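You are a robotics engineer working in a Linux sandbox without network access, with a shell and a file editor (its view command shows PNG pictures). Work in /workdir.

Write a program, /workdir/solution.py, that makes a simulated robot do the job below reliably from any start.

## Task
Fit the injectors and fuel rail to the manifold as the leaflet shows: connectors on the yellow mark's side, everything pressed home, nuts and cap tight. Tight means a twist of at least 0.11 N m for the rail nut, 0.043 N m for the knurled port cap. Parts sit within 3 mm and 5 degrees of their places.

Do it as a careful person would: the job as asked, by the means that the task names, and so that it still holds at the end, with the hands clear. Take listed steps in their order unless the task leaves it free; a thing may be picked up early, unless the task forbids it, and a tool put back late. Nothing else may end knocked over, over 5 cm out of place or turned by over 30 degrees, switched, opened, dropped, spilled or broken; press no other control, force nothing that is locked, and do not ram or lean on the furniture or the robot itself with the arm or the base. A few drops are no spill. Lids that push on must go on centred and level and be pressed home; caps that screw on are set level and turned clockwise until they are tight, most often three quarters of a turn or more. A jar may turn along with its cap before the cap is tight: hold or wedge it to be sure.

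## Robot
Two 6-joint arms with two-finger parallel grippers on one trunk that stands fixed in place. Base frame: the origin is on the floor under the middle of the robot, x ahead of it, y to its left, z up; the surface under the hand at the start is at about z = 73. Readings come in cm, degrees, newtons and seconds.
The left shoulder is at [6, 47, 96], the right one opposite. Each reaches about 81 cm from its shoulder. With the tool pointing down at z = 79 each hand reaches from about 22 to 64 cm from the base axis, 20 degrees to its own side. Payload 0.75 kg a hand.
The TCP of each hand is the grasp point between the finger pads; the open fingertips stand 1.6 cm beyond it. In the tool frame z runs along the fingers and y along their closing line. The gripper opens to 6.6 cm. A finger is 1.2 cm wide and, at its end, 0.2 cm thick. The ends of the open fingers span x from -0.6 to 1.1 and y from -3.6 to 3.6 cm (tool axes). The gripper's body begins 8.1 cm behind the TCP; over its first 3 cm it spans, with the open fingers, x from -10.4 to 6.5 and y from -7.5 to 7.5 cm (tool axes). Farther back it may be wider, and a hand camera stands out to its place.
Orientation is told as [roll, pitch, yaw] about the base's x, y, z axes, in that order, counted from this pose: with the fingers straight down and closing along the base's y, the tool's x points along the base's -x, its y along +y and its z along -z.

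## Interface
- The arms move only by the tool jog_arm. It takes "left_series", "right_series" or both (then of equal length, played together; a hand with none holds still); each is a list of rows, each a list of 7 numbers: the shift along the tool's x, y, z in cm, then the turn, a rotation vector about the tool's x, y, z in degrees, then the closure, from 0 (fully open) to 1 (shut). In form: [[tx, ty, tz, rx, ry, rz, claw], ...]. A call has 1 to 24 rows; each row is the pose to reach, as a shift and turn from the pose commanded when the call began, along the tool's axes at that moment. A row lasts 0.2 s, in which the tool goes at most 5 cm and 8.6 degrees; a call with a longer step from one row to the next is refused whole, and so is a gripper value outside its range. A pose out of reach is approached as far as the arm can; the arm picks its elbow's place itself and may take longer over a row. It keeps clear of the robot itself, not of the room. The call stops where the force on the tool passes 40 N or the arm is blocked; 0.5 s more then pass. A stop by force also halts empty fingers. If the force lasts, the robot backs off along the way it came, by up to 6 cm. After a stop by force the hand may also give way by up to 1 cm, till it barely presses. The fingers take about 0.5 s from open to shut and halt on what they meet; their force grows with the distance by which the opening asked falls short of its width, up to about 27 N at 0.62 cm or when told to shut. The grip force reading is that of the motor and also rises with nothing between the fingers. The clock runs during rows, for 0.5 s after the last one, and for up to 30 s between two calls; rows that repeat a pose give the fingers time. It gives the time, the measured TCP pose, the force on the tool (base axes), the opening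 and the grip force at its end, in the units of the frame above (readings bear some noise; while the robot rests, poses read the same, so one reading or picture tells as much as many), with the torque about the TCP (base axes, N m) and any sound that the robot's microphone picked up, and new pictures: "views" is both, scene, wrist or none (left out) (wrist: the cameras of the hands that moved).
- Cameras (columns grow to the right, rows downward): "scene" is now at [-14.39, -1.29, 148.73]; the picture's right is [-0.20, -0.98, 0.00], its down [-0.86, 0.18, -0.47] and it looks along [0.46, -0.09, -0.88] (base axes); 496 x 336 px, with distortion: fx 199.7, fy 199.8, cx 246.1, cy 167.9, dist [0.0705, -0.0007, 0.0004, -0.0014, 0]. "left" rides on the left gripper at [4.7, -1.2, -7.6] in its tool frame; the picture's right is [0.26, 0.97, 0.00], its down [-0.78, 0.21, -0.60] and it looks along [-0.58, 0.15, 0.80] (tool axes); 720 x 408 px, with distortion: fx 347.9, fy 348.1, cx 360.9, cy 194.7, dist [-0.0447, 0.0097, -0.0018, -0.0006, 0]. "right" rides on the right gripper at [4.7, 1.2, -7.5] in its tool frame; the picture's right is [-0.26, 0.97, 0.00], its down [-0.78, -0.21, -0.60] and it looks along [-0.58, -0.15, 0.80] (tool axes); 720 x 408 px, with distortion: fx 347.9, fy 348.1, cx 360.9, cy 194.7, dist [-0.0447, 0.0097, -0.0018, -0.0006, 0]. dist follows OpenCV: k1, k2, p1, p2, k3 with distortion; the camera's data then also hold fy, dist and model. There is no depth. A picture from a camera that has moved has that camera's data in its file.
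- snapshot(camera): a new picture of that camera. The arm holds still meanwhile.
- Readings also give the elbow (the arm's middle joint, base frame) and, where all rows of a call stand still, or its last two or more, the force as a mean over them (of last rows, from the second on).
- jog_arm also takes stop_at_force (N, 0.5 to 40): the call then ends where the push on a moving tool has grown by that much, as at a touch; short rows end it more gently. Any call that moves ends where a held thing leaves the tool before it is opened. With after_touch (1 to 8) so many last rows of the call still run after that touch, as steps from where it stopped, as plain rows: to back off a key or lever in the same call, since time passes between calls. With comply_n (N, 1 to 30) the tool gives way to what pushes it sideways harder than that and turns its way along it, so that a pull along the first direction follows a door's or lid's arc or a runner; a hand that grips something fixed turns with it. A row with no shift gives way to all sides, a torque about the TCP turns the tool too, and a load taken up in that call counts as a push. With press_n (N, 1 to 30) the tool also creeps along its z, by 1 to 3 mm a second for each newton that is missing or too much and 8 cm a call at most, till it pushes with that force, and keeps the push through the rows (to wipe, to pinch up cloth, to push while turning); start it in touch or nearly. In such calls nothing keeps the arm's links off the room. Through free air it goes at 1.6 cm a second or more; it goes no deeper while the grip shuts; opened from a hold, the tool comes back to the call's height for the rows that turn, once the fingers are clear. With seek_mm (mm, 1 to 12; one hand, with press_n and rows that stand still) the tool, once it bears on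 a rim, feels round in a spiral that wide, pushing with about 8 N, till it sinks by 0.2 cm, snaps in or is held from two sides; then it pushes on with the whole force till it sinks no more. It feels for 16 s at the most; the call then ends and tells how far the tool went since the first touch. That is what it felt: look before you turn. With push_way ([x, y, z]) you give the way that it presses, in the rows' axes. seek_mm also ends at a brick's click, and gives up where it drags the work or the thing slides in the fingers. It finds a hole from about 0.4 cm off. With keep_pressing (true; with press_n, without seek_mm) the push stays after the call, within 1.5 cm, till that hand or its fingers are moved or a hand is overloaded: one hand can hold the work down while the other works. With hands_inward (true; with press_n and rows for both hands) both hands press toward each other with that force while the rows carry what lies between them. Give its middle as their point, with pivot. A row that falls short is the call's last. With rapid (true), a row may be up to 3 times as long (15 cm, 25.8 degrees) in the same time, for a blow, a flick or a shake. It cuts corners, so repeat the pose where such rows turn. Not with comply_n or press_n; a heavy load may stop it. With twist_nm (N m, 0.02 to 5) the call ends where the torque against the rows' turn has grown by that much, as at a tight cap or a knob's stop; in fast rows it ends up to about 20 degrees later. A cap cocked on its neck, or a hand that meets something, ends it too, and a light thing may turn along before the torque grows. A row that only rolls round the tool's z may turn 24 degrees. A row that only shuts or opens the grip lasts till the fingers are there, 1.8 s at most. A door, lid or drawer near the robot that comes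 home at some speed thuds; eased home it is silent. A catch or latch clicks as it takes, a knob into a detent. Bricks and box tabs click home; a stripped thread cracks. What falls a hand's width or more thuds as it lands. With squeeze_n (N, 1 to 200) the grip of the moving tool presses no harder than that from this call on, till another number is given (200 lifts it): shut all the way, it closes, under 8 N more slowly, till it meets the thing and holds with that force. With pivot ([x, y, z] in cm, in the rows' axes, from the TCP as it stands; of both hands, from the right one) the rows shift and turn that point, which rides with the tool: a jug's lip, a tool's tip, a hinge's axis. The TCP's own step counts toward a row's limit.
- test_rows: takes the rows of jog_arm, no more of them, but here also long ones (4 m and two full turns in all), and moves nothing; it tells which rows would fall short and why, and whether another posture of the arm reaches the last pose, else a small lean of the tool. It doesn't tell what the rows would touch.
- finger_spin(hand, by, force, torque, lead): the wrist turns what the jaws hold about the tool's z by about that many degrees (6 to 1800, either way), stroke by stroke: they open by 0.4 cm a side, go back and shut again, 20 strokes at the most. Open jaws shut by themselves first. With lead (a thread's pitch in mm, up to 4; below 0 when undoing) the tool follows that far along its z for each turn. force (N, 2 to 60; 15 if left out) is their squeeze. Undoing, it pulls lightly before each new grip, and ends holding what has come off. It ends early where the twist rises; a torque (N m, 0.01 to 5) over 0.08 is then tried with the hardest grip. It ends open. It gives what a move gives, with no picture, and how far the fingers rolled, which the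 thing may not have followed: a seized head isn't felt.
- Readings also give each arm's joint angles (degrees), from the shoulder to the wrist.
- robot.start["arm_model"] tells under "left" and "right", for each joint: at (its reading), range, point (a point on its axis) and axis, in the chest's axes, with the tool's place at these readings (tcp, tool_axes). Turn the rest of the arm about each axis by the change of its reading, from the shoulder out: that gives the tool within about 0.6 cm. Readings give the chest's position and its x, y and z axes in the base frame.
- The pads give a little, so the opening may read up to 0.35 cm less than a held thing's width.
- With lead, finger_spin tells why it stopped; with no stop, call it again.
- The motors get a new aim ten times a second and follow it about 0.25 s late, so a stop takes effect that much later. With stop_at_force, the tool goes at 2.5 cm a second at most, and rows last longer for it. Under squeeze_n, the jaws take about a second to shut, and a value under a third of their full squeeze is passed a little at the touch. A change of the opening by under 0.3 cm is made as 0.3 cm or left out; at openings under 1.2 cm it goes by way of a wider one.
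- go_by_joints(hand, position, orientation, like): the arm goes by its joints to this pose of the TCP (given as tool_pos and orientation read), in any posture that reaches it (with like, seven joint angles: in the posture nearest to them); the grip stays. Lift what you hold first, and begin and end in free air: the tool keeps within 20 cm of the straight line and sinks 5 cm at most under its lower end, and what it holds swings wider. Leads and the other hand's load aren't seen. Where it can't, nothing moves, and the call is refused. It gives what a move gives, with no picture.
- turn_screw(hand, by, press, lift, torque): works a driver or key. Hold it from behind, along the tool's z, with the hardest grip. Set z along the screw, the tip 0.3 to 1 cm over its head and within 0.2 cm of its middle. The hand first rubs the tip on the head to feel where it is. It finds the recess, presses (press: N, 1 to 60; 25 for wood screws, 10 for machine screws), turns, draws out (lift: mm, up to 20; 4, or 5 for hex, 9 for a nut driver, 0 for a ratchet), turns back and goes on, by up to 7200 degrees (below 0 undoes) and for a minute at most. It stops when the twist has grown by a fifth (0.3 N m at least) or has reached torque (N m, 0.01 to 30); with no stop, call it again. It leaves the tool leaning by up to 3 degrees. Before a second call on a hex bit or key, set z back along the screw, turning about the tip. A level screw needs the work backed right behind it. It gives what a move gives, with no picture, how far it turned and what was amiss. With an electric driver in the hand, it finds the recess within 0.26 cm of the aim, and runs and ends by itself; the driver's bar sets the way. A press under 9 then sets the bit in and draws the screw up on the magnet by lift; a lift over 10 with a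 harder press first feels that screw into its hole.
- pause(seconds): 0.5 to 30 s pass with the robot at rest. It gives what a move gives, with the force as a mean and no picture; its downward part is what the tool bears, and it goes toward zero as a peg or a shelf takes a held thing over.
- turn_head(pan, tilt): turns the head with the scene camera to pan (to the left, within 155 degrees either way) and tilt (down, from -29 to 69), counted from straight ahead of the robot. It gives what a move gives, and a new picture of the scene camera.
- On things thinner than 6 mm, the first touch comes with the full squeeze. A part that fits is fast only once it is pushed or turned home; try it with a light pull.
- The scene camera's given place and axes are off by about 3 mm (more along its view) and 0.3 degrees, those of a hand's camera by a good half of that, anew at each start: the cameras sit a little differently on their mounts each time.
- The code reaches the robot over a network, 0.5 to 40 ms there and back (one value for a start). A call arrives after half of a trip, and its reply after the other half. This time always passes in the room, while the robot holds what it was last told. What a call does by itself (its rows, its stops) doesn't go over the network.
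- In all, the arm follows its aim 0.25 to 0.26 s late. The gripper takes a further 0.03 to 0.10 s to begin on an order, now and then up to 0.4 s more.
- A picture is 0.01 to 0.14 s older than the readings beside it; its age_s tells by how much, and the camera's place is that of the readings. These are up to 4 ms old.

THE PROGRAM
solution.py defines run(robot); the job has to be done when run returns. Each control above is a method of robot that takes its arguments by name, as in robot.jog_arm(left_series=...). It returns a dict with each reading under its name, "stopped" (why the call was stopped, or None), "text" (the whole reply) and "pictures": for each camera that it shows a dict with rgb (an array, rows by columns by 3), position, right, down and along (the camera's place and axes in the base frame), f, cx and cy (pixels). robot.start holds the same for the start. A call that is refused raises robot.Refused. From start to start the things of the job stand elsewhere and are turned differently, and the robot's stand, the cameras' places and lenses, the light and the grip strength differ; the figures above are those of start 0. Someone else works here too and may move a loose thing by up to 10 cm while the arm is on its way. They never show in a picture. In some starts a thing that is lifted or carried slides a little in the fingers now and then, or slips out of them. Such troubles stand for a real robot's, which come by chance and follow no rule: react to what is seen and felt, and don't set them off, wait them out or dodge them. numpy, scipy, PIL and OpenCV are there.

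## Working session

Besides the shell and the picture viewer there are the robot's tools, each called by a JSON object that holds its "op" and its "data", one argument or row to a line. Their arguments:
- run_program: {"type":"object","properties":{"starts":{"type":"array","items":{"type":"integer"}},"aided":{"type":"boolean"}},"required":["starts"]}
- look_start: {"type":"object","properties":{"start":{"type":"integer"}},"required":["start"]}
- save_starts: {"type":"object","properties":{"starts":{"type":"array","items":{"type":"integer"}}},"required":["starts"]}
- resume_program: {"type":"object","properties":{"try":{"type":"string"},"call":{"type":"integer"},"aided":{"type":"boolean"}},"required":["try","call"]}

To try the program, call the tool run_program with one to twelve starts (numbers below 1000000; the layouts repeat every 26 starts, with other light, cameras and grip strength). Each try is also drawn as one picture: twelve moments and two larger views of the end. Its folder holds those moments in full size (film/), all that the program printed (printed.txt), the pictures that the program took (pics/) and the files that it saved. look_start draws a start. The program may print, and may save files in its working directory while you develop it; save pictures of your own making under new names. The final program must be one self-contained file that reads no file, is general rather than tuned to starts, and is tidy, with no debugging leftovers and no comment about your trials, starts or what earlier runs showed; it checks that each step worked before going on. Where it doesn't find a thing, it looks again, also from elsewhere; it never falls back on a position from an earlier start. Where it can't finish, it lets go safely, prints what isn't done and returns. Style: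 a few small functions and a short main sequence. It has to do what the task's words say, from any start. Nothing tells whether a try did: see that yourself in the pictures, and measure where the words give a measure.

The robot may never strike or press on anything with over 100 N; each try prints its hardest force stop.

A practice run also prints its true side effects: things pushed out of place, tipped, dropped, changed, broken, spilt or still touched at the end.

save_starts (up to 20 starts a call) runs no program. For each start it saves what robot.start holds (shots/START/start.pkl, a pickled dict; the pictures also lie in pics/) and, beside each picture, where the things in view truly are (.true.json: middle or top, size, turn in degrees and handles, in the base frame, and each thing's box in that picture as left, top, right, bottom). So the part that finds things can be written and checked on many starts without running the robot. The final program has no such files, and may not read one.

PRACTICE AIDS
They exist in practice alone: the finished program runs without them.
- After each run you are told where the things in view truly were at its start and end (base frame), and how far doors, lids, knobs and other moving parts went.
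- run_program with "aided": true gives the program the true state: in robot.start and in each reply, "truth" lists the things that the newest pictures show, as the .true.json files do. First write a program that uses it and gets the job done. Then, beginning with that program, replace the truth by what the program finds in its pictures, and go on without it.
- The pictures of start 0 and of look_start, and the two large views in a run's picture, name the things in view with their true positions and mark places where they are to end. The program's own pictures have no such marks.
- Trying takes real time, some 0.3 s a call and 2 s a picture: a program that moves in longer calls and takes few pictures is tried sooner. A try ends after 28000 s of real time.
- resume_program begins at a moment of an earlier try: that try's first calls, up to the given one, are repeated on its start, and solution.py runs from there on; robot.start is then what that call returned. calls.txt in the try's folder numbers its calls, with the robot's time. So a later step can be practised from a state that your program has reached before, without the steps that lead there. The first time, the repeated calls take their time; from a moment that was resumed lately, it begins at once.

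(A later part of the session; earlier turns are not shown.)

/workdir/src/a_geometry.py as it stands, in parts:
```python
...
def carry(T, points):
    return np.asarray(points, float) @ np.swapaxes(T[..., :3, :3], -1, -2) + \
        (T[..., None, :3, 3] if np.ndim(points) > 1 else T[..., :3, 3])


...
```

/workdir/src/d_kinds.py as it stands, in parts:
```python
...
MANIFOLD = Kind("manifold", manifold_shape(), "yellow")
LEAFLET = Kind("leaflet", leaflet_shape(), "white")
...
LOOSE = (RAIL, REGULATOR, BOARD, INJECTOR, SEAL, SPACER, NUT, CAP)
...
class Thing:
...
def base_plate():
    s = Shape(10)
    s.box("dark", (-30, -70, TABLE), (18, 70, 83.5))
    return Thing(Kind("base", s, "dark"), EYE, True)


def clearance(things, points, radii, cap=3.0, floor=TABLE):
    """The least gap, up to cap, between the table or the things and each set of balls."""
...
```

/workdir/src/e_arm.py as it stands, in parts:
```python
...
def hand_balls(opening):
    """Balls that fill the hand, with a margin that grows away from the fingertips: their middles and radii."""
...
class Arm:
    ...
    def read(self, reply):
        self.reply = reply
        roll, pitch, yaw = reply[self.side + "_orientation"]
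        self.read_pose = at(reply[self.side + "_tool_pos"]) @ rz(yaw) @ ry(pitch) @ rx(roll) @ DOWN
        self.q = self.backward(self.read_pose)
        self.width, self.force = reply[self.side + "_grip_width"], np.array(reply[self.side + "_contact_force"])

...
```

```bash
cd /workdir && cat src/b_shapes.py src/c_vision.py
```

```text
# ---------------------------------------------------------------- models of the things

class Shape:
    """Coloured cylinders and boxes, with the edges that they show in a picture."""

    def __init__(self, step):
        self.step, self.solids, self.lines, self.flanks = step, [], [], []

    def spread(self, length, least=2):
        n = max(least, round(length / self.step))
        return (np.arange(n) + 0.5) / n

    def line(self, a, b):
        t = self.spread(apart(a, b))
        self.lines.append((a + np.outer(t, b - a), np.tile(unit(b - a), (len(t), 1))))

    def circle(self, T, radius):
        around = T @ rz(360 * self.spread(6.3 * radius, 12))
        self.lines.append((carry(around, (radius, 0, 0)), around[:, :3, 1]))

    def cylinder(self, colour, radius, z0, z1, T=EYE, rims=(0, 1), flanks=True):
        self.solids.append((colour, T @ at(0, 0, (z0 + z1) / 2), np.array([radius, radius, (z1 - z0) / 2]), True))
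        for end in rims:
            self.circle(T @ at(0, 0, (z0, z1)[end]), radius)
        if flanks:
            along = T @ at(0, 0, z0 + (z1 - z0) * self.spread(z1 - z0))
            self.flanks.append((along[:, :3, 3], T[:3, 2], radius))

    def box(self, colour, low, high, T=EYE, edges=True):
        self.solids.append((colour, T @ at(np.add(low, high) / 2), np.subtract(high, low) / 2, False))
        corners = carry(T, list(product(*zip(low, high))))
        for i, bit in product(range(8), (1, 2, 4)):
            if edges and not i & bit:
                self.line(corners[i], corners[i + bit])

    def distance(self, points):
        """Distance of points from the surface, negative inside."""
        best = np.full(points.shape[:-1], np.inf)
        for _, T, half, is_round in self.solids:
            p = np.abs((points - T[:3, 3]) @ T[:3, :3])
            d = np.stack([np.hypot(p[..., 0], p[..., 1]), p[..., 2]], -1) - half[1:] if is_round else p - half
            best = np.minimum(best, np.linalg.norm(np.maximum(d, 0), axis=-1) + np.minimum(d.max(-1), 0))
        return best

    def hides(self, points, eye, grow=-0.03):
        """Which of the points the shape hides from the eye."""
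        hidden = np.zeros(len(points), bool)
        for _, T, half, is_round in self.solids:
            half = half + grow
            p, d = (points - T[:3, 3]) @ T[:3, :3], (eye - points) @ T[:3, :3] + 1e-9
            a, b = (-half - p) / d, (half - p) / d
            enter, leave = np.minimum(a, b).max(1), np.maximum(a, b).min(1)
            if is_round:
                A, B = (d[:, :2] ** 2).sum(1), (p * d)[:, :2].sum(1)
                root = np.sqrt(np.maximum(B * B - A * ((p[:, :2] ** 2).sum(1) - half[0] ** 2), 0))
                enter, leave = np.maximum(enter, (-B - root) / A), np.minimum(leave, (root - B) / A)
            hidden |= np.maximum(enter, 0) < np.minimum(leave, 1)
        return hidden

    def edges(self, eye):
        """Points on the edges seen from the eye, and the edges' directions."""
        lines = list(self.lines)
        for (middle, axis, radius), sign in product(self.flanks, (1, -1)):
            out = eye - middle[0] - axis * (axis @ (eye - middle[0]))
            k = min(radius / np.linalg.norm(out), 1)
            offset = radius * (k * unit(out) + sign * np.sqrt(1 - k * k) * np.cross(axis, unit(out)))
            lines.append((middle + offset, np.tile(axis, (len(middle), 1))))
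        points, ways = map(np.concatenate, zip(*lines))
        seen = ~self.hides(points, eye)
        return points[seen], ways[seen]

    @cached_property
    def skin(self):
        """Points all over the surface, with their normals and colours."""
        points, normals, colours = [], [], []
        for colour, T, half, is_round in self.solids:
            faces = half.prod() / half
            n = int(8 * faces.sum() / self.step ** 2) + 8
            p, normal = RANDOM.uniform(-1, 1, (n, 3)), np.eye(3)[RANDOM.choice(3, n, p=faces / faces.sum())]
            normal *= np.sign(p)
            p = np.where(normal != 0, normal, p)
            if is_round:
                p[:, :2] = unit(p[:, :2]) * np.abs(p[:, :2]).max(1, keepdims=True)
                normal[:, :2] = p[:, :2] * (normal[:, 2:] == 0)
            points.append(carry(T, p * half))
            normals.append(normal @ T[:3, :3].T)
            colours.append(np.full(n, list(COLOURS).index(colour)))
        points, normals, colours = map(np.concatenate, (points, normals, colours))
        keep = RANDOM.permutation(np.flatnonzero(self.distance(points + 0.02 * normals) > 0))
        return points[keep], normals[keep], colours[keep]

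    @cached_property
    def hulls(self):
        """The corners of each solid."""
        rim = np.concatenate([carry(rz(np.arange(0, 360, 30)), (1, 0, z)) for z in (-1, 1)])
        cube = grid(*[(-1, 1)] * 3).T
        return [carry(T, half * (rim if is_round else cube)) for _, T, half, is_round in self.solids]

    @cached_property
    def corners(self):
        return np.concatenate(self.hulls)

    @cached_property
    def bounds(self):
        return self.corners.min(0), self.corners.max(0)

    @cached_property
    def middle(self):
        return np.mean(self.bounds, 0)


PORTS = at(0, np.array([-12, -4, 4, 12]), 0)
STUDS = at(4.2, np.array([-8, 8]), 0)
PORT_TOP, POST_TOP, STUD_TOP = 4.33, 8.97, 13.25
RAIL_TOP, RAIL_END = 3.3, 14.3


def manifold_shape():
    s = Shape(0.4)
    s.box("grey", (-3.4, -16.33, 0), (11.38, 16.33, 0.75))
    s.box("light", (-2.04, -15.55, 0.75), (2.19, 15.55, 2.45))
    s.box("yellow", (-2.06, -2.42, 1.6), (-1.08, 2.42, 2.47))
    s.cylinder("light", 2.2, -13.4, 13.4, at(9.21, 0, 2.67) @ rx(90))
    for port in PORTS:
        s.cylinder("light", 1.47, 2.45, PORT_TOP, port)
        s.circle(port @ at(0, 0, PORT_TOP), 1.02)
        s.cylinder("light", 1.7, 2.19, 9.21, port @ at(0, 0, 2.33) @ ry(90), rims=())
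    for stud in STUDS:
        s.cylinder("light", 1.2, 0.75, POST_TOP, stud, rims=(1,))
        s.cylinder("grey", 0.38, POST_TOP, STUD_TOP, stud)
    for x, y in product((-2.42, 10.75), (-15.54, 15.54)):
        s.cylinder("light", 0.49, 0.75, 0.98, at(x, y, 0), rims=(1,), flanks=False)
    return s


def rail_shape():
    s = Shape(0.3)
    s.box("red", (-1.1, -15.8, 1.4), (1.1, 15.8, RAIL_TOP - 0.3))
    s.box("red", (-0.83, -15.55, 1.1), (0.83, 15.55, RAIL_TOP))
    for port in PORTS:
        s.cylinder("red", 1.05, 0, 1.2, port, rims=(0,))
    for stud in STUDS:
        s.box("red", (-3.37, -1.2, RAIL_TOP - 0.35), (1.2, 1.2, RAIL_TOP), stud)
        s.circle(stud @ at(0, 0, RAIL_TOP), 0.43)
    s.cylinder("red", 1.08, RAIL_TOP, 4.5, at(0, -RAIL_END, 0))
    s.circle(at(0, -RAIL_END, 4.5), 0.8)
    s.cylinder("brass", 0.7, RAIL_TOP, 3.7, at(0, RAIL_END, 0))
    s.cylinder("brass", 0.38, 3.7, 4.7, at(0, RAIL_END, 0))
    s.cylinder("grey", 0.33, 15.8, 17.55, at(0, 0, 2.3) @ rx(-90))
    return s


def injector_shape():
    s = Shape(0.15)
    s.cylinder("grey", 0.43, 0, 1.75, rims=(0,))
    s.cylinder("grey", 0.83, 1.75, 3.1, rims=(0,))
    s.cylinder("glossy", 0.84, 3.1, 5.25)
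    s.cylinder("glossy", 0.52, 5.25, 7.0, rims=(1,))
    s.cylinder("blue", 0.66, 6.24, 6.52)
    s.box("green", (-2.8, -0.72, -0.56), (-0.42, 0.72, 0.56), at(0, 0, 3.92) @ ry(20))
    return s


def regulator_shape():
    s = Shape(0.2)
    s.cylinder("grey", 0.52, 0, 1.3, rims=(0,))
    s.cylinder("dark", 0.66, 0.3, 0.56)
    s.cylinder("brass", 1.81, 1.3, 3.55)
    s.cylinder("brass", 2.07, 2.27, 2.53)
    s.cylinder("brass", 1.3, 3.55, 4.05, rims=(1,), flanks=False)
    s.cylinder("brass", 0.24, 4.05, 5.15)
    return s


def ring_shape(colour, radius, height, hole=None):
    s = Shape(0.12)
    s.cylinder(colour, radius, 0, height)
    for z in (0, height) if hole else ():
        s.circle(at(0, 0, z), hole)
    return s


def nut_shape():
    s = ring_shape("brass", 0.88, 0.18)
    s.cylinder("brass", 0.73, 0.18, 0.97, rims=(1,))
    s.cylinder("grey", 0.6, 0.8, 1.0, rims=(), flanks=False)
    s.circle(at(0, 0, 1.0), 0.42)
    return s


def cap_shape():
    s = ring_shape("dark", 0.77, 1.42)
    s.cylinder("glossy", 0.72, 1.42, 1.45, rims=(), flanks=False)
    s.circle(EYE, 0.4)
    return s


def board_shape():
    s = Shape(0.4)
    s.box("wood", (-2.6, -12.25, 0), (2.6, 12.25, 2.35))
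    return s


def leaflet_shape(height=28.2):
    """The front of a tent card; its origin is under the middle of the front edge."""
    s = Shape(1.0)
    s.box("white", (0, -21, 0), (0.2, 21, height), ry(20))
    return s


def with_table(s, front, side, back):
    """The shape with a strip of the table before it and at either side."""
    s.box("table", (front - 3, -side, 0), (front, side, 0.01), edges=False)
    for y in (-side - 5, side):
        s.box("table", (front, y, 0), (back, y + 5, 0.01), edges=False)
    return s


# ---------------------------------------------------------------- pictures

# Each colour as ranges of log(red / green), log(blue / green) and log brightness against the table.
COLOURS = {
    "table": ((-0.9, -0.1), (0.1, 0.6), (-0.95, 0.4)),
    "light": ((-0.1, 0.15), (-0.2, 0.08), (-0.25, 2)),
    "white": ((-0.1, 0.15), (-0.2, 0.08), (-0.1, 2)),
    "grey": ((-0.11, 0.2), (-0.2, 0.1), (-1.2, 2)),
    "dark": ((-0.6, 0.25), (-0.2, 0.5), (-4, -0.6)),
    "glossy": ((-0.11, 0.2), (-0.2, 0.12), (-4, 0.5)),
    "red": ((0.45, 3), (-0.15, 0.4), (-4, 1)),
    "orange": ((0.45, 2), (-1.2, -0.12), (-2.5, 1)),
    "brass": ((-0.1, 0.4), (-2, -0.2), (-2, 2)),
    "wood": ((0.05, 0.35), (-0.6, -0.15), (-1, 1)),
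    "yellow": ((-0.05, 0.35), (-3, -0.35), (-0.6, 2)),
    "green": ((-2, -0.2), (-0.8, -0.05), (-2.5, 1)),
    "blue": ((-3, -0.4), (0.4, 2), (-1.6, 0.2)),
}
TABLE_TINT = np.array([0.82, 1.0, 1.21])


class View:
    """A picture with its camera's pose, and a mask of what the robot's own fingers leave free."""

    def __init__(self, picture):
        self.rgb = picture["rgb"]
        self.focus, self.centre = np.array([picture["f"], picture["fy"]]), np.array([picture["cx"], picture["cy"]])
        self.dist = np.array(picture["dist"], float)
        self.pose = at(picture["position"])
        axes = np.transpose([picture["right"], picture["down"], picture["along"]])
        self.pose[:3, :3] = Rotation.from_matrix(axes).as_matrix()
        self.free = np.ones(self.rgb.shape[:2], np.uint8)

    @property
    def eye(self):
        return self.pose[:3, 3]

    @property
    @lru_cache(6)
    def smooth(self):
        return cv2.GaussianBlur(np.float32(255 * np.linspace(0, 1, 256) ** 0.8)[self.rgb], (0, 0), 0.8)

    @cached_property
    def colours(self):
        """For each pixel, one bit for each colour that it has."""
        rgb = cv2.GaussianBlur(self.rgb.astype(np.float32), (0, 0), 0.7) + 4
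        r, g, b = rgb.transpose(2, 0, 1)
        table = (b > 1.25 * r) & (g > 1.05 * r) & (b > 1.05 * g) & (b > 70) & (self.free > 0)
        tint = np.median(rgb[table], 0) if table.sum() > 3000 else 140 * TABLE_TINT
        r, g, b = np.log(rgb * np.float32(TABLE_TINT / tint)).transpose(2, 0, 1)
        hues = np.dstack([r - g, b - g, g])
        return sum(np.uint16(cv2.inRange(hues, *zip(*ranges)) & 1) << k for k, ranges in enumerate(COLOURS.values()))

    def shows(self, colour):
        return np.uint8(self.colours >> list(COLOURS).index(colour) & 1)

    def project(self, points):
        p = (points - self.eye) @ self.pose[:3, :3]
        x, y = np.moveaxis(np.clip(p[..., :2] / np.maximum(p[..., 2:], 0.2), -2, 2), -1, 0)
        k1, k2, p1, p2, _ = self.dist
        r = x * x + y * y
        k = 1 + k1 * r + k2 * r * r + 2 * (p1 * y + p2 * x)
        return np.stack([x * k + p2 * r, y * k + p1 * r], -1) * self.focus + self.centre

    def on_level(self, pixels, z):
        """Where the rays through the pixels reach this height."""
        flat = cv2.undistortPoints(((pixels - self.centre) / self.focus).reshape(-1, 1, 2), np.eye(3), self.dist)
        rays = np.c_[flat[:, 0], np.ones(len(flat))] @ self.pose[:3, :3].T
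        return self.eye + rays * (z - self.eye[2]) / np.minimum(rays[:, 2:], -1e-3)

    def cells(self, pixels):
        """Row and column of each pixel, and whether it is free to see."""
        size = np.array(self.free.shape[::-1])
        u, v = np.moveaxis(np.clip(pixels + 0.5, 0, size - 1).astype(int), -1, 0)
        return v, u, (self.free[v, u] > 0) & ((pixels > 2) & (pixels < size - 3)).all(-1)

    def sees(self, points):
        return self.cells(self.project(points))[2]

    def without(self, hulls, T):
        """The mask of free pixels, less the outlines of these convex bodies at this pose."""
        free = self.free.copy()
        for corners in hulls:
            outline = cv2.convexHull(self.project(carry(T, corners)).round().astype(np.int32))
            cv2.fillPoly(free, [outline], 0)
            cv2.polylines(free, [outline], True, 0, 5)
        return free

    def outline(self, shape, T, blockers=()):
        """The shape's visible edge points, their pixels and the edges' normals in the picture."""
        points, ways = shape.edges(carry(inv(T), self.eye))
        points, ways = carry(T, points), ways @ T[:3, :3].T
        pixels = self.project(points)
        tangents = self.project(points + 0.01 * ways) - pixels
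        seen = self.cells(pixels)[2] & (np.linalg.norm(tangents, axis=1) * apart(points, self.eye) > 0.002 * self.focus[0])
        seen[seen] = ~hidden(points[seen], self.eye, blockers)
        return points[seen], pixels[seen], unit(tangents[seen])[:, ::-1] * (1, -1)

    def steps(self, pixels, normals, reach):
        """Offsets and strengths of the colour steps met along each normal."""
        offsets = np.arange(-reach - 1, reach + 1.1, 0.5)
        profile, image = 0, self.smooth
        for aside in (-1.2, 0, 1.2):
            start = pixels + aside * normals[:, ::-1] * (1, -1)
            line = (start[:, None] + normals[:, None] * offsets[:, None]).astype(np.float32)
            profile = profile + cv2.remap(image, line, None, cv2.INTER_LINEAR, borderMode=cv2.BORDER_REPLICATE)
        slope = np.linalg.norm(profile[:, 2:] - profile[:, :-2], axis=2) / 5.2
        before, here, after = slope[:, :-2], slope[:, 1:-1], slope[:, 2:]
        peak = (here >= before) & (here > after) & (here > 2)
        nudge = 0.25 * (before - after) / np.minimum(before - 2 * here + after, -1e-6)
        return offsets[2:-2] + np.where(peak, nudge, 0), np.where(peak, here / (here + 6), 0)

    def flow(self, points, pivot):
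        """How far the points move in the picture for each unit of a twist about the pivot."""
        moved = carry(twist(0.01 * np.eye(6), pivot), points)
        return np.moveaxis(self.project(moved) - self.project(points), 0, -1) * 100


def hidden(points, eye, things, grow=-0.03):
    result = np.zeros(len(points), bool)
    for thing in things:
        back = inv(thing.pose)
        result |= thing.shape.hides(carry(back, points), carry(back, eye), grow)
    return result


def fit_edges(views, shape, T, doubt, pivot=None, blockers=(), reaches=(8, 4, 3)):
    """Move the shape's edges onto those in the pictures; gives the pose and the share that matches.

    doubt tells how far the pose may be off, in degrees and cm: one figure each, or three.
    """
    pivot = carry(T, shape.middle) if pivot is None else pivot
    prior, x = np.diag(np.repeat(doubt, 6 // len(doubt)) ** -2.0), np.zeros(6)
    for reach in reaches:
        found = []
        for view in views:
            points, pixels, normals = view.outline(shape, twist(x, pivot) @ T, blockers)
            if len(points) > 5:
                flow = np.einsum("ni,nij->nj", normals, view.flow(points, pivot + x[3:]))
                found.append((*view.steps(pixels, normals, reach), flow))
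        if not found:
            return T, 0.0
        offsets, strengths, flow = map(np.concatenate, zip(*found))
        dx = np.zeros(6)
        for blur in np.geomspace(reach / 2, max(reach / 5, 0.7), 6):
            weights = strengths * np.exp(-0.5 * ((offsets - (flow @ dx)[:, None]) / blur) ** 2)
            total = weights.sum(1)
            match = total / (total + 0.15)
            pull = flow.T * match / (4 * blur ** 2)
            dx = np.linalg.solve(pull @ flow + prior, pull @ ((weights * offsets).sum(1) / (total + 1e-9)) - prior @ x)
        x += dx
    return twist(x, pivot) @ T, match.mean()


def edge_scores(view, shape, poses, blur=2.5):
    """How well the shape's edges match the picture at each of many poses near the first."""
    gx, gy = cv2.Sobel(view.smooth, -1, 1, 0) / 8, cv2.Sobel(view.smooth, -1, 0, 1) / 8
    maps = []
    for angle in np.arange(8) * np.pi / 8:
        c, s = np.float32([np.cos(angle), np.sin(angle)])
        m = np.maximum(np.linalg.norm(gx * c + gy * s, axis=2) - 1.5 * np.linalg.norm(gy * c - gx * s, axis=2), 0)
        m = cv2.GaussianBlur(m / (m + 4) * view.free, (0, 0), blur)
        maps.append(m - cv2.GaussianBlur(m, (0, 0), 4 * blur))
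    points, ways = shape.edges(carry(inv(poses[0]), view.eye))
    pick = RANDOM.permutation(len(points))[:400]
    points, ways = points[pick], ways[pick]
    dx, dy = (view.project(carry(poses[0], points + 0.01 * ways)) - view.project(carry(poses[0], points))).T
    bins = np.round(np.arctan2(dx, -dy) * 8 / np.pi).astype(int) % 8
    v, u, seen = view.cells(view.project(carry(poses, points)))
    return (np.array(maps)[bins, v, u] * seen).mean(1)


def colour_scores(views, shape, poses):
    """How well the shape's colours fill its outline, and end there, at each pose: from -1 to 1."""
    points, normals, colours = (a[:240] for a in shape.skin)
    total = count = 0
    for view in views:
        sight = carry(inv(poses), view.eye)[:, None] - points
        facing = (unit(sight) * normals).sum(-1)
        rim = (np.abs(facing) < 0.2) & (colours > 0)
        weights = np.where(rim, 0.6, np.maximum(facing, 0))
        halo = max(1.5 * shape.step, 2.5 * np.linalg.norm(sight[0, 0]) / view.focus[0])
        v, u, seen = view.cells(view.project(carry(poses, points + halo * rim[..., None] * normals)))
        bits = view.colours[v, u]
        match = (bits >> colours & 1) - ((bits & 1) == (colours > 0))
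        total += (weights * seen * match * np.where(rim, -1, 1)).sum(1)
        count += (weights * (0.5 + 0.5 * seen)).sum(1)
    return total / count


def search(views, shape, poses, doubt):
    """Start from many poses and breed the one whose colours match best, above the table."""
    for scale in (1, 0.7, 0.5, 0.3, 0.2, 0.1):
        sunk = np.maximum(TABLE - 0.1 - carry(poses, shape.corners)[..., 2].min(1), 0)
        scores = colour_scores(views, shape, poses) - 0.5 * sunk
        best = poses[np.argsort(-scores)[:15]]
        parents = np.repeat(best, 15, 0)
        x = RANDOM.normal(size=(len(parents), 6)) * np.repeat(doubt, 6 // len(doubt)) * scale
        poses = np.concatenate([best, twist(x, carry(parents, shape.middle)) @ parents])
    return best[0], scores.max()
```

```bash
cd /workdir && cat src/d_kinds.py; cat dev/show.py dev/lib.py; ls runs start0 start0/pics
```

```text
# ---------------------------------------------------------------- the kinds of things, and where they are

PAD_X, TIP_Z = 0.37, 1.65       # middle of the fingertips' edge, in the tool frame


class Hold:
    """A place where a thing can be pinched across the z axis of a frame, and the tool poses that do so.

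    The fingertips reach past the place by at most depth, and along the axis by at most below.
    """

    def __init__(self, frame, width, below=9, depth=0.45, sides=(0,)):
        pitch, roll, side = grid(np.arange(0, 151, 7.5), (0, 180), sides)
        sin, cos = np.sin(np.radians(pitch)), np.cos(np.radians(pitch))
        deep = np.clip((below - 0.5 * sin) / np.maximum(cos, 0.1), 0.2, depth)
        self.grips = frame @ rz(side) @ ry(-pitch) @ DOWN @ rz(roll) @ at(-PAD_X, 0, deep - TIP_Z)
        self.width = width


@dataclass(eq=False)
class Kind:
    name: str
    shape: Shape
    colour: str                 # the colour by which it is spotted
    count: int = 1
    rests: tuple = (EYE,)       # the ways it can lie on the table
    holds: tuple = ()           # for fitting it
    spare_holds: tuple = ()     # only for moving it on the table
    squeeze: float = 200
    is_round: bool = True

    @cached_property
    def size(self):
        return apart(*self.shape.bounds)

    @cached_property
    def patch(self):
        """Middle and visible area of the part that has the telling colour."""
        points, _, colours = self.shape.skin
        points = points[colours == list(COLOURS).index(self.colour)]
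        return points.mean(0), len(points) * self.shape.step ** 2 / 4

    @cached_property
    def resting(self):
        """Its poses at rest on the table, about the origin."""
        rests = np.array(self.rests) @ at(-self.shape.middle * (0, 0, 1))
        return at(0, 0, TABLE - carry(rests, self.shape.corners)[..., 2].min(1)) @ rests


TWO_WAYS, THREE_WAYS = (EYE, rx(90)), (EYE, rx(90), rx(180))
MANIFOLD = Kind("manifold", manifold_shape(), "yellow")
LEAFLET = Kind("leaflet", leaflet_shape(), "white")
BOARD = Kind("board", board_shape(), "wood")
RAIL = Kind("rail", rail_shape(), "red", is_round=False,
            holds=[Hold(at(0, y, 2.2), 2.2, depth=0.9, sides=(90, -90)) for y in (0, -2.5, 2.5, -5, 5)])
REGULATOR = Kind("regulator", regulator_shape(), "brass", 1, (rx(90), rx(78), rx(107), EYE),
                 [Hold(at(0, 0, 3.2), 3.65, 0.62)], [Hold(at(0, 0, 2.4), 4.15, depth=0.9)])
INJECTOR = Kind("injector", injector_shape(), "green", 4, (rx(90), rx(-90), EYE),
                [Hold(at(0, 0, 6.3), 1.25, sides=range(0, 360, 15))],
                [Hold(at(0, 0, 2.45), 1.65, depth=0.35, sides=(75, 90, 105, -75, -90, -105)),
                 Hold(at(0, 0, 3.92) @ ry(110) @ at(0, 0, -2), 1.1, depth=0.35, sides=(90, -90))], is_round=False)
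SEAL = Kind("seal", ring_shape("orange", 0.94, 1.08, 0.47), "orange", 4, TWO_WAYS,
            [Hold(at(0, 0, 0.85), 1.85, 0.38)], squeeze=4)
SPACER = Kind("spacer", ring_shape("light", 0.9, 2.45, 0.41), "light", 2, TWO_WAYS, [Hold(at(0, 0, 1.7), 1.8)])
NUT = Kind("nut", nut_shape(), "brass", 2, THREE_WAYS, [Hold(at(0, 0, 0.68), 1.5, 0.42)])
CAP = Kind("cap", cap_shape(), "glossy", 1, THREE_WAYS, [Hold(at(0, 0, 1.0), 1.55, 0.6)])
LOOSE = (RAIL, REGULATOR, BOARD, INJECTOR, SEAL, SPACER, NUT, CAP)


@dataclass(eq=False)
class Thing:
    kind: Kind
    pose: np.ndarray
    fitted: bool = False

    @property
    def shape(self):
        return self.kind.shape

    @property
    def middle(self):
        return carry(self.pose, self.shape.middle)


def base_plate():
    s = Shape(10)
    s.box("dark", (-30, -70, TABLE), (18, 70, 83.5))
    return Thing(Kind("base", s, "dark"), EYE, True)


def clearance(things, points, radii, cap=3.0, floor=TABLE):
    """The least gap, up to cap, between the table or the things and each set of balls."""
    gaps = np.minimum(points[..., 2] - floor, cap + radii)
    low, high = points.reshape(-1, 3).min(0), points.reshape(-1, 3).max(0)
    for thing in things:
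        corners = carry(thing.pose, thing.shape.corners)
        a, b = corners.min(0) - cap - radii.max(), corners.max(0) + cap + radii.max()
        if (a < high).all() and (b > low).all():
            near = ((points > a) & (points < b)).all(-1)
            gaps[near] = np.minimum(gaps[near], thing.shape.distance(carry(inv(thing.pose), points[near])))
    return (gaps - radii).min(-1)


def share_of(colour, views, masks, points):
    """For each set of points, the share of their sightings that has this colour."""
    total = count = 0
    for view, mask in zip(views, masks):
        v, u, seen = view.cells(view.project(points))
        weights = seen * mask[v, u] / apart(points, view.eye) * 40
        total += (weights * cv2.dilate(view.shows(colour), np.ones((5, 5)))[v, u]).mean(-1)
        count += weights.mean(-1)
    return total / (count + 0.5)


def spots(kind, views, things):
    """Places where the pictures agree on a new patch of the kind's colour, the surest first."""
    telling = kind in (INJECTOR, SEAL, RAIL)
    known = [t for t in things if not telling or t.kind in (kind, LEAFLET)]
    masks = [np.all([view.free] + [view.without(t.shape.hulls, t.pose) for t in known], 0) for view in views]
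    heights = TABLE + np.arange(0.5, 9 if telling else 4, 0.35)
    places = []
    for view, mask in zip(views, masks):
        _, _, stats, middles = cv2.connectedComponentsWithStats(view.shows(kind.colour) * mask)
        rays = np.stack([view.on_level(middles, z) for z in heights], 1)
        size = stats[:, cv2.CC_STAT_AREA] * (apart(rays[:, 0], view.eye) / view.focus[0]) ** 2 / kind.patch[1]
        places.append(rays[(size > 0.12) & (size < 3) & (np.abs(rays[:, 0, :2] - (50, 0)) < (35, 70)).all(1)])
    places = np.concatenate(places)
    sure = share_of(kind.colour, views, masks, places[:, :, None]) - 0.01 * (heights - TABLE)
    places, sure = places[np.arange(len(places)), sure.argmax(1)], sure.max(1)
    ring = carry(rz(np.arange(0, 360, 30)), (min(kind.size, 6), 0, 0))
    sure *= np.minimum(2 * share_of("table", views, masks, places[:, None] * (1, 1, 0) + TABLE * UP + ring), 1)
    while len(places) and sure.max() > 0.25:
        near = apart(places, places[sure.argmax()]) < 0.4 * kind.size + 0.6
        yield np.average(places[near], 0, np.maximum(sure[near], 0) ** 4)
        places, sure = places[~near], sure[~near]


def best_views(views, place, size, things):
    """The few pictures that show most of what is at this place."""
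    around = place + RANDOM.uniform((-1, -1, 0), (1, 1, 0.3), (40, 3)) * size / 3
    worth = np.array([(v.sees(around) & ~hidden(around, v.eye, things)).mean() ** 3 / (apart(v.eye, place) + 15)
                      for v in views])
    return [views[k] for k in np.argsort(-worth)[:4] if worth[k] > 0.2 * worth.max()]


def locate(kind, views, place, things):
    """The pose and the score of a thing of this kind whose telling patch is seen near the place."""
    views, n, spread = best_views(views, place, kind.size, things), 1000, 0.06 * kind.size + 0.1
    if not views:
        return EYE, -1.0
    fits = []
    for leaning in (0, 1) if kind.size < 10 else (0,):
        poses = rz(RANDOM.uniform(0, 360, n)) @ kind.resting[RANDOM.integers(len(kind.rests), size=n)]
        aside = place - carry(poses, kind.patch[0]) + RANDOM.normal(size=(n, 3)) * spread
        poses = at(aside * (1, 1, leaning)) @ poses
        doubt = np.array((15, 15, 10, spread, spread, spread) if leaning else (0.4, 0.4, 8, spread, spread, 0.1))
        T, score = search(views, kind.shape, poses, doubt)
        T, match = fit_edges(views, kind.shape, T, doubt / 2, blockers=things, reaches=(5, 3))
        usual = apart(T[2, :3], kind.rests[0][2, :3]) < 0.3 or kind in (INJECTOR, REGULATOR)
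        fits.append((T, score * match * (1 - 0.15 * leaning) * (1 if usual else 0.7)))
    return max(fits, key=lambda fit: fit[1])


def find(kind, views, things):
    """Add the missing things of this kind, as far as the pictures show them."""
    missing = kind.count - sum(t.kind is kind for t in things)
    found = [locate(kind, views, place, things) for place in islice(spots(kind, views, things), 2 * missing + 2)]
    for T, score in sorted(found, key=lambda fit: -fit[1]):
        new = Thing(kind, T)
        if missing and score > 0.15 and all(apart(t.middle, new.middle) > 1.3 for t in things):
            things.append(new)
            missing -= 1
    return found


def find_upright(views, shape, xs, ys):
    """Search the table for a big thing that roughly faces the robot; gives its pose and score."""
    x, y, yaw = grid(xs, ys, np.arange(-24, 25, 12))
    poses = at(x, y, TABLE) @ rz(yaw)
    scores = np.concatenate([colour_scores(views, shape, part) for part in np.array_split(poses, 10)])
    return search(views, shape, poses[np.argsort(-scores)[:200]], np.array((0.01, 0.01, 5, 1.2, 1.2, 0.01)))


def find_manifold(views):
    """The manifold's pose, and how well its edges match there."""
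    shape, doubt = with_table(manifold_shape(), -3.4, 16.4, 11), (0.01, 0.01, 3, 1, 1, 0.01)
    poses = [find_upright(views, shape, np.arange(x, x + 9, 2), np.arange(-45, 46, 2.5))[0] for x in (28, 38, 48, 58)]
    return max((fit_edges(views, MANIFOLD.shape, T, doubt, reaches=(5, 3)) for T in poses), key=lambda fit: fit[1])


def find_leaflet(views, manifold):
    """The pose of the leaflet, which stands somewhere behind the manifold, and its score."""
    x, y, _ = manifold.pose[:3, 3]
    foot = with_table(leaflet_shape(2.5), 0, 21, 3)
    return find_upright(views, foot, x + np.arange(14, 36, 1.5), y + np.arange(-30, 31, 3))
exec(open('/workdir/dev/lib.py').read())
def kept(d):
    out=[]
    for k in pickle.load(open(f'/workdir/runs/{d}/out.pkl','rb'))['views']:
        v=View.__new__(View);v.__dict__.update(k);v.rgb=cv2.imdecode(k['rgb'],1);v.free=cv2.imdecode(k['free'],0);out.append(v)
    return out
if __name__=='__main__':
    import os
    d=[x for x in os.listdir('runs') if x.startswith(sys.argv[1])][0]
    V=kept(d);print([v.call for v in V])
    want=[int(a) for a in sys.argv[2:] if a.isdigit()];full='full' in sys.argv
    ims=[]
    for v in V:
        if v.call in want or not want:
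            cx=400 if v.side=='left' else 320
            im=(v.rgb if full else cv2.resize(v.rgb[20:240,cx-120:cx+120],None,fx=1.5,fy=1.5,interpolation=cv2.INTER_CUBIC)).copy()
            cv2.putText(im,str(v.call),(2,14),0,0.5,(255,255,0),1,cv2.LINE_AA);ims.append(im)
    n=2 if full else 4
    ims+=[0*ims[0]]*(-len(ims)%n if len(ims)>n else 0)
    cv2.imwrite('v/o.jpg',np.vstack([np.hstack(ims[i:i+n]) for i in range(0,len(ims),n)])[...,::-1],[1,88])
import glob,pickle,json,sys,time
sys.path.insert(0,'/workdir/v');from mont import mont
for _f in sorted(glob.glob('/workdir/src/[a-z]_*.py')): exec(compile(open(_f).read(),_f,'exec'))
np.set_printoptions(precision=2,suppress=True,linewidth=170)
def draw(view,items,scale=2):
    im=cv2.resize(view.rgb,None,fx=scale,fy=scale,interpolation=cv2.INTER_CUBIC)
    for shape,T in items:
        _,uv,n=view.outline(shape,T)
        for p,q in zip(uv,n):
            t=q[::-1]*[1,-1]*0.5
            cv2.line(im,tuple((((p-t)+.5)*scale*16-8).astype(int)),tuple((((p+t)+.5)*scale*16-8).astype(int)),(255,0,255) ,1,cv2.LINE_AA,4)
    return im
def crop(v,P,cm=4,size=240,items=()):
    P=np.array(P,float);u=v.project(P[None])[0];half=cm*v.focus[0]/apart(P,v.eye);scale=size/2/half
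    M=np.array([[scale,0,size/2-scale*u[0]],[0,scale,size/2-scale*u[1]]])
    im=cv2.warpAffine(v.rgb,M,(size,size),flags=cv2.INTER_CUBIC)
    for shape,T in items:
        _,uv,n=v.outline(shape,T)
        for p in uv:
            cv2.circle(im,tuple((16*(M@np.r_[p,1])).astype(int)),8,(255,0,255),-1,cv2.LINE_AA,4)
    return im
def oldviews():
    out=[]
    for d in pickle.load(open('/workdir/dev/views3.pkl','rb')):
        if d['width']<6.4: continue
        v=View.__new__(View);v.rgb=d['rgb'];v.free=d['free'];v.pose=d['T'];v.dist=d['dist'];K=d['K'];v.focus=np.array([K[0,0],K[1,1]]);v.centre=K[:2,2].copy();v.run=d['run'];v.i=d['i'];out.append(v)
    return out
def note(*a): print(*[round(float(x),2) if isinstance(x,(float,np.floating)) else x for x in a])
def unpack(ds):
    out=[]
    for d in ds:
        v=View.__new__(View);v.__dict__.update(d);out.append(v)
    return out
NAMES={'tested injector':'injector','orange injector seal':'seal','rail spacer':'spacer','rail nut':'nut','red fuel rail':'rail','pressure regulator':'regulator','drilled board':'board','knurled port cap':'cap','leaflet':'leaflet'}
def truth(s):
    out=[]
    for f in glob.glob(f'/workdir/shots/{s%26}/pics/*.true.json'):
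        j=json.load(open(f))
        for t in (j if isinstance(j,list) else j['things']):
            if not any(o[0]==NAMES[t['name']] and apart(o[1],t['centre'])<0.1 for o in out): out.append((NAMES[t['name']],np.array(t['centre']),t.get('tilt',0)))
    return out
def bbc(t):
    c=carry(t.pose,t.shape.corners);return (c.min(0)+c.max(0))/2
def loadrun(d):
    o=pickle.load(open(f'/workdir/runs/{d}/out.pkl','rb'))
    K={k.name:k for k in LOOSE+(MANIFOLD,LEAFLET)}
    things=[base_plate()]+[Thing(K[n],T,True) for n,T in o['things'][1:]]
    return o,unpack(o['left']['views'])+unpack(o['right']['views']),things
def fakearms(o,things):
    arms=[]
    for side in('left','right'):
        A=Arm.__new__(Arm);A.side=side;A.sign=1 if side=='left' else -1;A.shoulder=np.array([6,47*A.sign,96.]);A.things=things
        A.errors=o[side]['errors'];A.mount=o[side]['mount'];A.held=None;A.opening=WIDE;arms.append(A)
    return arms
runs:
002_start1
004_start0
005_start17
006_start17
006_start43
007_start0
007_start8
008_start0
009_start11
009_start13
009_start18
009_start21
009_start22
009_start4
009_start5
009_start8
010_start0
011_start0
012_start0
013_start0
014_start0
015_start0
016_start0
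017_start0
018_start0
019_start0
020_start0

start0:
pics

start0/pics:
000_left.json
000_left.png
000_right.json
000_right.png
000_scene.json
000_scene.png
```

View /workdir/start0/pics/000_scene.png

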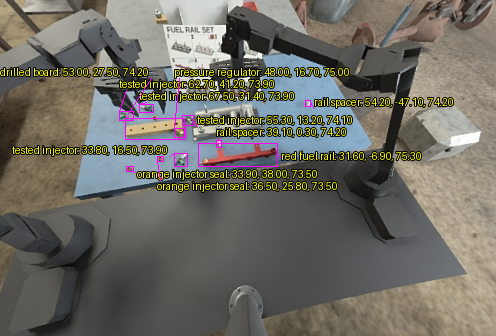

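```bash
cd /workdir && ls runs/020_start0 | head -30; grep -v -E "hover|settle|manifold|stops so far" runs/020_start0/notes.txt | tail -60 | cut -c1-220; sed -n '383,390p;470,477p' runs/020_start0/calls.txt | cut -c1-200
```

```text
calls.txt
ck_314.pkl
ck_371.pkl
ck_408.pkl
ck_474.pkl
film
film.png
fits0.jpg
fits1.jpg
notes.txt
out.pkl
pics
printed.txt
solution.py
[371] CHECKPOINT injector
[376] inspect injector 0.41 [37.19 14.89 73.95] 90.79
[376] plan injector left direct cost 2.03 0.88 pitch 60.0 top True hold 0
[389] shut 1.22 27.0 [-0.09  0.17 -0.05] [ 0.04 -0.28 -0.21]
[390] yaw -134.96
[393] in hand 0.63 [ 0.02 -0.03 -0.03] [-2.04 -0.18  0.09]
[393]    truth injector [46.9, -8.0, 83.3] [79.7, 87.0] tilt 5 yaw 134.0 mine [47.44 -7.76 83.31] 2.72 -134.9
[396] in hand 0.65 [ 0.   -0.   -0.01] [-0.49 -0.96 -0.64]
[396]    truth injector [47.2, -8.1, 82.0] [78.5, 85.6] tilt 3 yaw 134.0 mine [47.71 -7.81 82.06] 1.41 -135.4
[399] lowered [ 0.11 -0.04  1.03] [-5.2  9.9  5.7]
[400]    truth injector [47.3, -8.3, 80.6] [77.1, 84.2] tilt 2 yaw 134.0 mine [47.71 -7.81 82.06] 1.41 -135.4
[404] push 5.7 [ 1.3 15.7 21.4 25.1] [0.89 0.93 1.17 1.2 ] [-0.16  0.06]
[405] left [-0.07 -0.06 -0.19]
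[408]    truth tor seal [46.5, -9.0, 77.4] [76.8, 77.9] tilt 0 yaw 166.0 mine [47.66 -7.92 79.41] 0.42 -134.1
[408]    truth injector [47.2, -8.3, 79.6] [76.1, 83.1] tilt 0 yaw 133.0 mine [47.66 -7.92 79.41] 0.42 -134.1
[408] CHECKPOINT injector
[412] inspect injector 0.42 [69.14 35.03 73.72] 89.73
[412] plan injector left relay cost 1.93 4.25 pitch 90.0 top False hold 1
[421] shut 1.56 26.9 [-0.02  0.09  0.  ] [-0.1   0.1   0.06]
[425] in hand 0.61 [-0.05  0.02  0.01] [ 0.41  0.11 -1.73]
[435] inspect injector 0.43 [37.96 35.84 73.86] 90.06
[435] plan injector left direct cost 0.44 0.24 pitch 37.5 top True hold 0
[445] shut 1.22 27.1 [0.08 0.11 0.  ] [0.05 0.04 0.2 ]
[446] yaw -164.96
[449] in hand 0.69 [-0.05 -0.01 -0.02] [-0.6  -1.13 -0.81]
[449]    truth injector [47.4, -0.6, 83.7] [80.1, 87.3] tilt 3 yaw 106.0 mine [47.81 -0.36 83.71] 2.46 -165.81
[453] in hand 0.69 [ 0.   -0.    0.01] [-0.14 -0.21 -0.17]
[453]    truth injector [47.5, -0.6, 82.1] [78.5, 85.6] tilt 1 yaw 107.0 mine [47.92 -0.34 82.14] 0.66 -165.23
[457] lowered [ 0.14 -0.24  1.64] [-0.6  0.6  9.4]
[459] in hand 0.67 [-0.    0.   -0.01] [ 0.09 -0.03 -0.19]
[459]    truth injector [47.4, -0.7, 81.6] [78.1, 85.1] tilt 1 yaw 107.0 mine [47.83 -0.46 81.66] 0.64 -164.89
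[465] lowered [ 0.05 -0.01  0.82] [ 1.6 -0.7  4.4]
[466]    truth injector [47.5, -0.7, 80.4] [76.8, 83.9] tilt 1 yaw 107.0 mine [47.83 -0.46 81.66] 0.64 -164.89
[470] push 4.4 [ 4.3 17.  19.3 28.6] [0.65 0.76 1.07 1.07] [-0.08  0.11]
[471] left [ 0.01  0.14 -0.26]
[474]    truth tor seal [46.5, -1.0, 77.4] [76.8, 77.9] tilt 0 yaw 139.0 mine [47.89 -0.36 79.31] 0.46 -165.79
[474]    truth injector [47.5, -0.7, 79.6] [76.1, 83.1] tilt 0 yaw 107.0 mine [47.89 -0.36 79.31] 0.46 -165.79
[474] CHECKPOINT injector
[475] Traceback (most recent call last):
  File "solution.py", line 1413, in run
    trial(b, **extra)
    ~~~~~^^^^^^^^^^^^
  File "solution.py", line 1429, in trial
    fit_injector(b, port)
    ~~~~~~~~~~~~^^^^^^^^^
  File "solution.py", line 1315, in fit_injector
    move = fetch(bench, INJECTOR, seat @ SPINS)
  File "solution.py", line 1243, in fetch
    bench.inspect(thing)
    ~~~~~~~~~~~~~^^^^^^^
  File "solution.py", line 1106, in inspect
    views = self.look(thing.middle, 14 + 0.5 * kind.size, thing)
  File "solution.py", line 1099, in look
    arm.travel(poses[k], WIDE)
    ~~~~~~~~~~^^^^^^^^^^^^^^^^
  File "solution.py", line 907, in travel
    raise Trouble(f"the {self.side} arm was stopped: {self.reply['stopped']}")
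<run_path>.Trouble: the left arm was stopped: stopped in row 6 (left hand): the arm was blocked (hand on something outside); the commanded pose is now the measured one

[475] cpu 25.66
383 635.1 s jog_arm
384 636.4 s jog_arm
385 637.8 s jog_arm
386 639.1 s jog_arm
387 641.0 s jog_arm
388 642.3 s jog_arm
389 643.8 s jog_arm
390 645.0 s jog_arm
470 760.2 s jog_arm
471 761.4 s jog_arm
472 763.8 s jog_arm
473 765.1 s jog_arm
474 765.1 s snapshot
475 766.8 s jog_arm
```

```bash
cd /workdir && cat > dev/t40.py <<'EOF'
exec(open('/workdir/dev/show.py').read().split("if __name__")[0])
def load_ck(path):
    st=pickle.load(open(path,'rb'))
    KINDS={k.name:k for k in LOOSE+(MANIFOLD,LEAFLET,base_plate().kind)}
    things=[]
    for d in st['things']:
        t=Thing(KINDS[d['kind']],d['pose']);t.__dict__.update(d,kind=t.kind);things.append(t)
    arms=[]
    for d in st['arms']:
        a=Arm.__new__(Arm);a.__dict__.update(d);a.things=things;a.held=d['held'] and things[d['held']];arms.append(a)
    return things,arms
if __name__=='__main__':
  o=pickle.load(open('runs/020_start0/out.pkl','rb'))
  for ck,calls in((371,range(380,390)),(474,range(472,476))):
    things,arms=load_ck(f'runs/020_start0/ck_{ck}.pkl');A=arms[0]
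    for c,name,kw,rep,extra in o['log']:
        if c in calls and name=='jog_arm':
            A.read(rep);T=A.pose
            pts,r=hand_balls(round(A.width,1));P=carry(T,pts)
            print(c,T[:3,3],'z',T[:3,2],'x',T[:3,0],'q',A.q,'F',A.force,'w',A.width,rep['stopped'])
            print('    table',(P[:,2]-r-73).min().round(2),[(t.kind.name,round(float(clearance([t],P[None],r,3,-99)[0]),2)) for t in things if clearance([t],P[None],r,3,-99)[0]<2])
            if c==475: print(np.array(kw['left_series'])[:7])
EOF
python3 dev/t40.py
```

```text
381 [32.95 19.91 75.6 ] z [ 0.17 -0.52 -0.84] x [-0.71  0.53 -0.47] q [ -35.95   25.95  133.76 -110.84   20.7   111.71] F [-5.   4.3  4.1] w 2.23 None
    table 0.48 [('injector', 0.35)]
382 [32.95 19.74 75.69] z [ 0.16 -0.53 -0.83] x [-0.71  0.52 -0.47] q [ -36.     25.93  133.54 -110.02   20.94  110.76] F [-5.9  3.7  4.1] w 2.23 None
    table 0.56 [('injector', 0.2)]
383 [33.   19.78 75.29] z [ 0.17 -0.53 -0.83] x [-0.71  0.52 -0.48] q [ -35.83   26.85  133.63 -113.29   21.58  114.52] F [-3.1  1.1  7.5] w 2.18 None
    table 0.16 [('injector', 0.31)]
384 [32.95 19.95 75.25] z [ 0.17 -0.53 -0.83] x [-0.71  0.52 -0.47] q [ -35.71   26.77  133.82 -113.07   21.45  114.11] F [-11.5   9.1  17.5] w 2.12 None
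    table 0.13 [('injector', 0.38)]
385 [32.77 19.84 75.26] z [ 0.16 -0.53 -0.83] x [-0.71  0.53 -0.47] q [ -35.94   26.74  133.91 -113.01   21.59  114.13] F [-14.1  10.6  19.7] w 2.12 None
    table 0.14 [('injector', 0.24)]
386 [32.84 19.84 75.27] z [ 0.17 -0.53 -0.83] x [-0.71  0.52 -0.47] q [ -36.02   26.72  133.94 -113.85   21.42  114.64] F [-15.6  14.4  28.8] w 2.09 None
    table 0.15 [('injector', 0.28)]
387 [32.85 19.85 75.29] z [ 0.17 -0.53 -0.83] x [-0.71  0.52 -0.47] q [ -35.82   26.74  133.87 -113.04   21.66  113.91] F [-3.3  1.8  3.7] w 2.14 stopped in row 4 (left hand): the force on the tool passed its limit at 40 N (the readings are from after the stop); the commanded pose is now the measured one
    table 0.17 [('injector', 0.28)]
388 [32.95 19.84 75.27] z [ 0.17 -0.53 -0.83] x [-0.71  0.52 -0.48] q [ -35.89   26.8   133.83 -113.94   21.5   115.05] F [-13.5  10.6  22.1] w 2.12 None
    table 0.16 [('injector', 0.34)]
389 [33.07 19.92 75.14] z [ 0.17 -0.53 -0.83] x [-0.71  0.52 -0.47] q [ -35.62   27.09  133.6  -113.43   21.56  114.59] F [-9.8  8.3 15.5] w 1.22 None
    table 0.15 [('injector', -0.16)]
472 [46.55  0.32 82.9 ] z [ 0.16 -0.6  -0.78] x [ 0.21 -0.75  0.63] q [ -43.3    43.6    76.71  -39.65   31.57 -120.47] F [-2.4  2.   0.5] w 2.23 None
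    table 8.53 [('manifold', 0.58), ('injector', 0.44)]
473 [46.58  0.25 85.79] z [ 0.16 -0.61 -0.78] x [ 0.2  -0.75  0.63] q [ -43.29   40.78   76.03  -36.75   34.17 -123.83] F [ 3.2 -2.4 -7.7] w 2.23 None
    table 11.44 [('manifold', 1.62), ('injector', 1.76)]
475 [46.39  2.43 85.32] z [ 0.15 -0.53 -0.84] x [ 0.14 -0.83  0.54] q [ -42.71   39.67   76.52  -28.11   38.33 -125.87] F [-7.5  6.1  2.3] w 6.6 stopped in row 6 (left hand): the arm was blocked (hand on something outside); the commanded pose is now the measured one
    table 10.71 [('manifold', -0.15)]
[[ -2.03  -2.52  -0.72   1.69  -2.05  -1.01   0.  ]
 [ -3.91  -5.19  -1.76   3.65  -4.08  -2.05   0.  ]
 [ -5.81  -7.78  -2.94   5.63  -6.07  -3.13   0.  ]
 [ -7.8  -10.25  -4.23   7.57  -8.13  -4.29   0.  ]
 [ -9.89 -12.6   -5.61   9.49 -10.23  -5.53   0.  ]
 [-12.05 -14.8   -7.09  11.37 -12.39  -6.84   0.  ]
 [-14.29 -16.86  -8.67  13.22 -14.59  -8.22   0.  ]]
```

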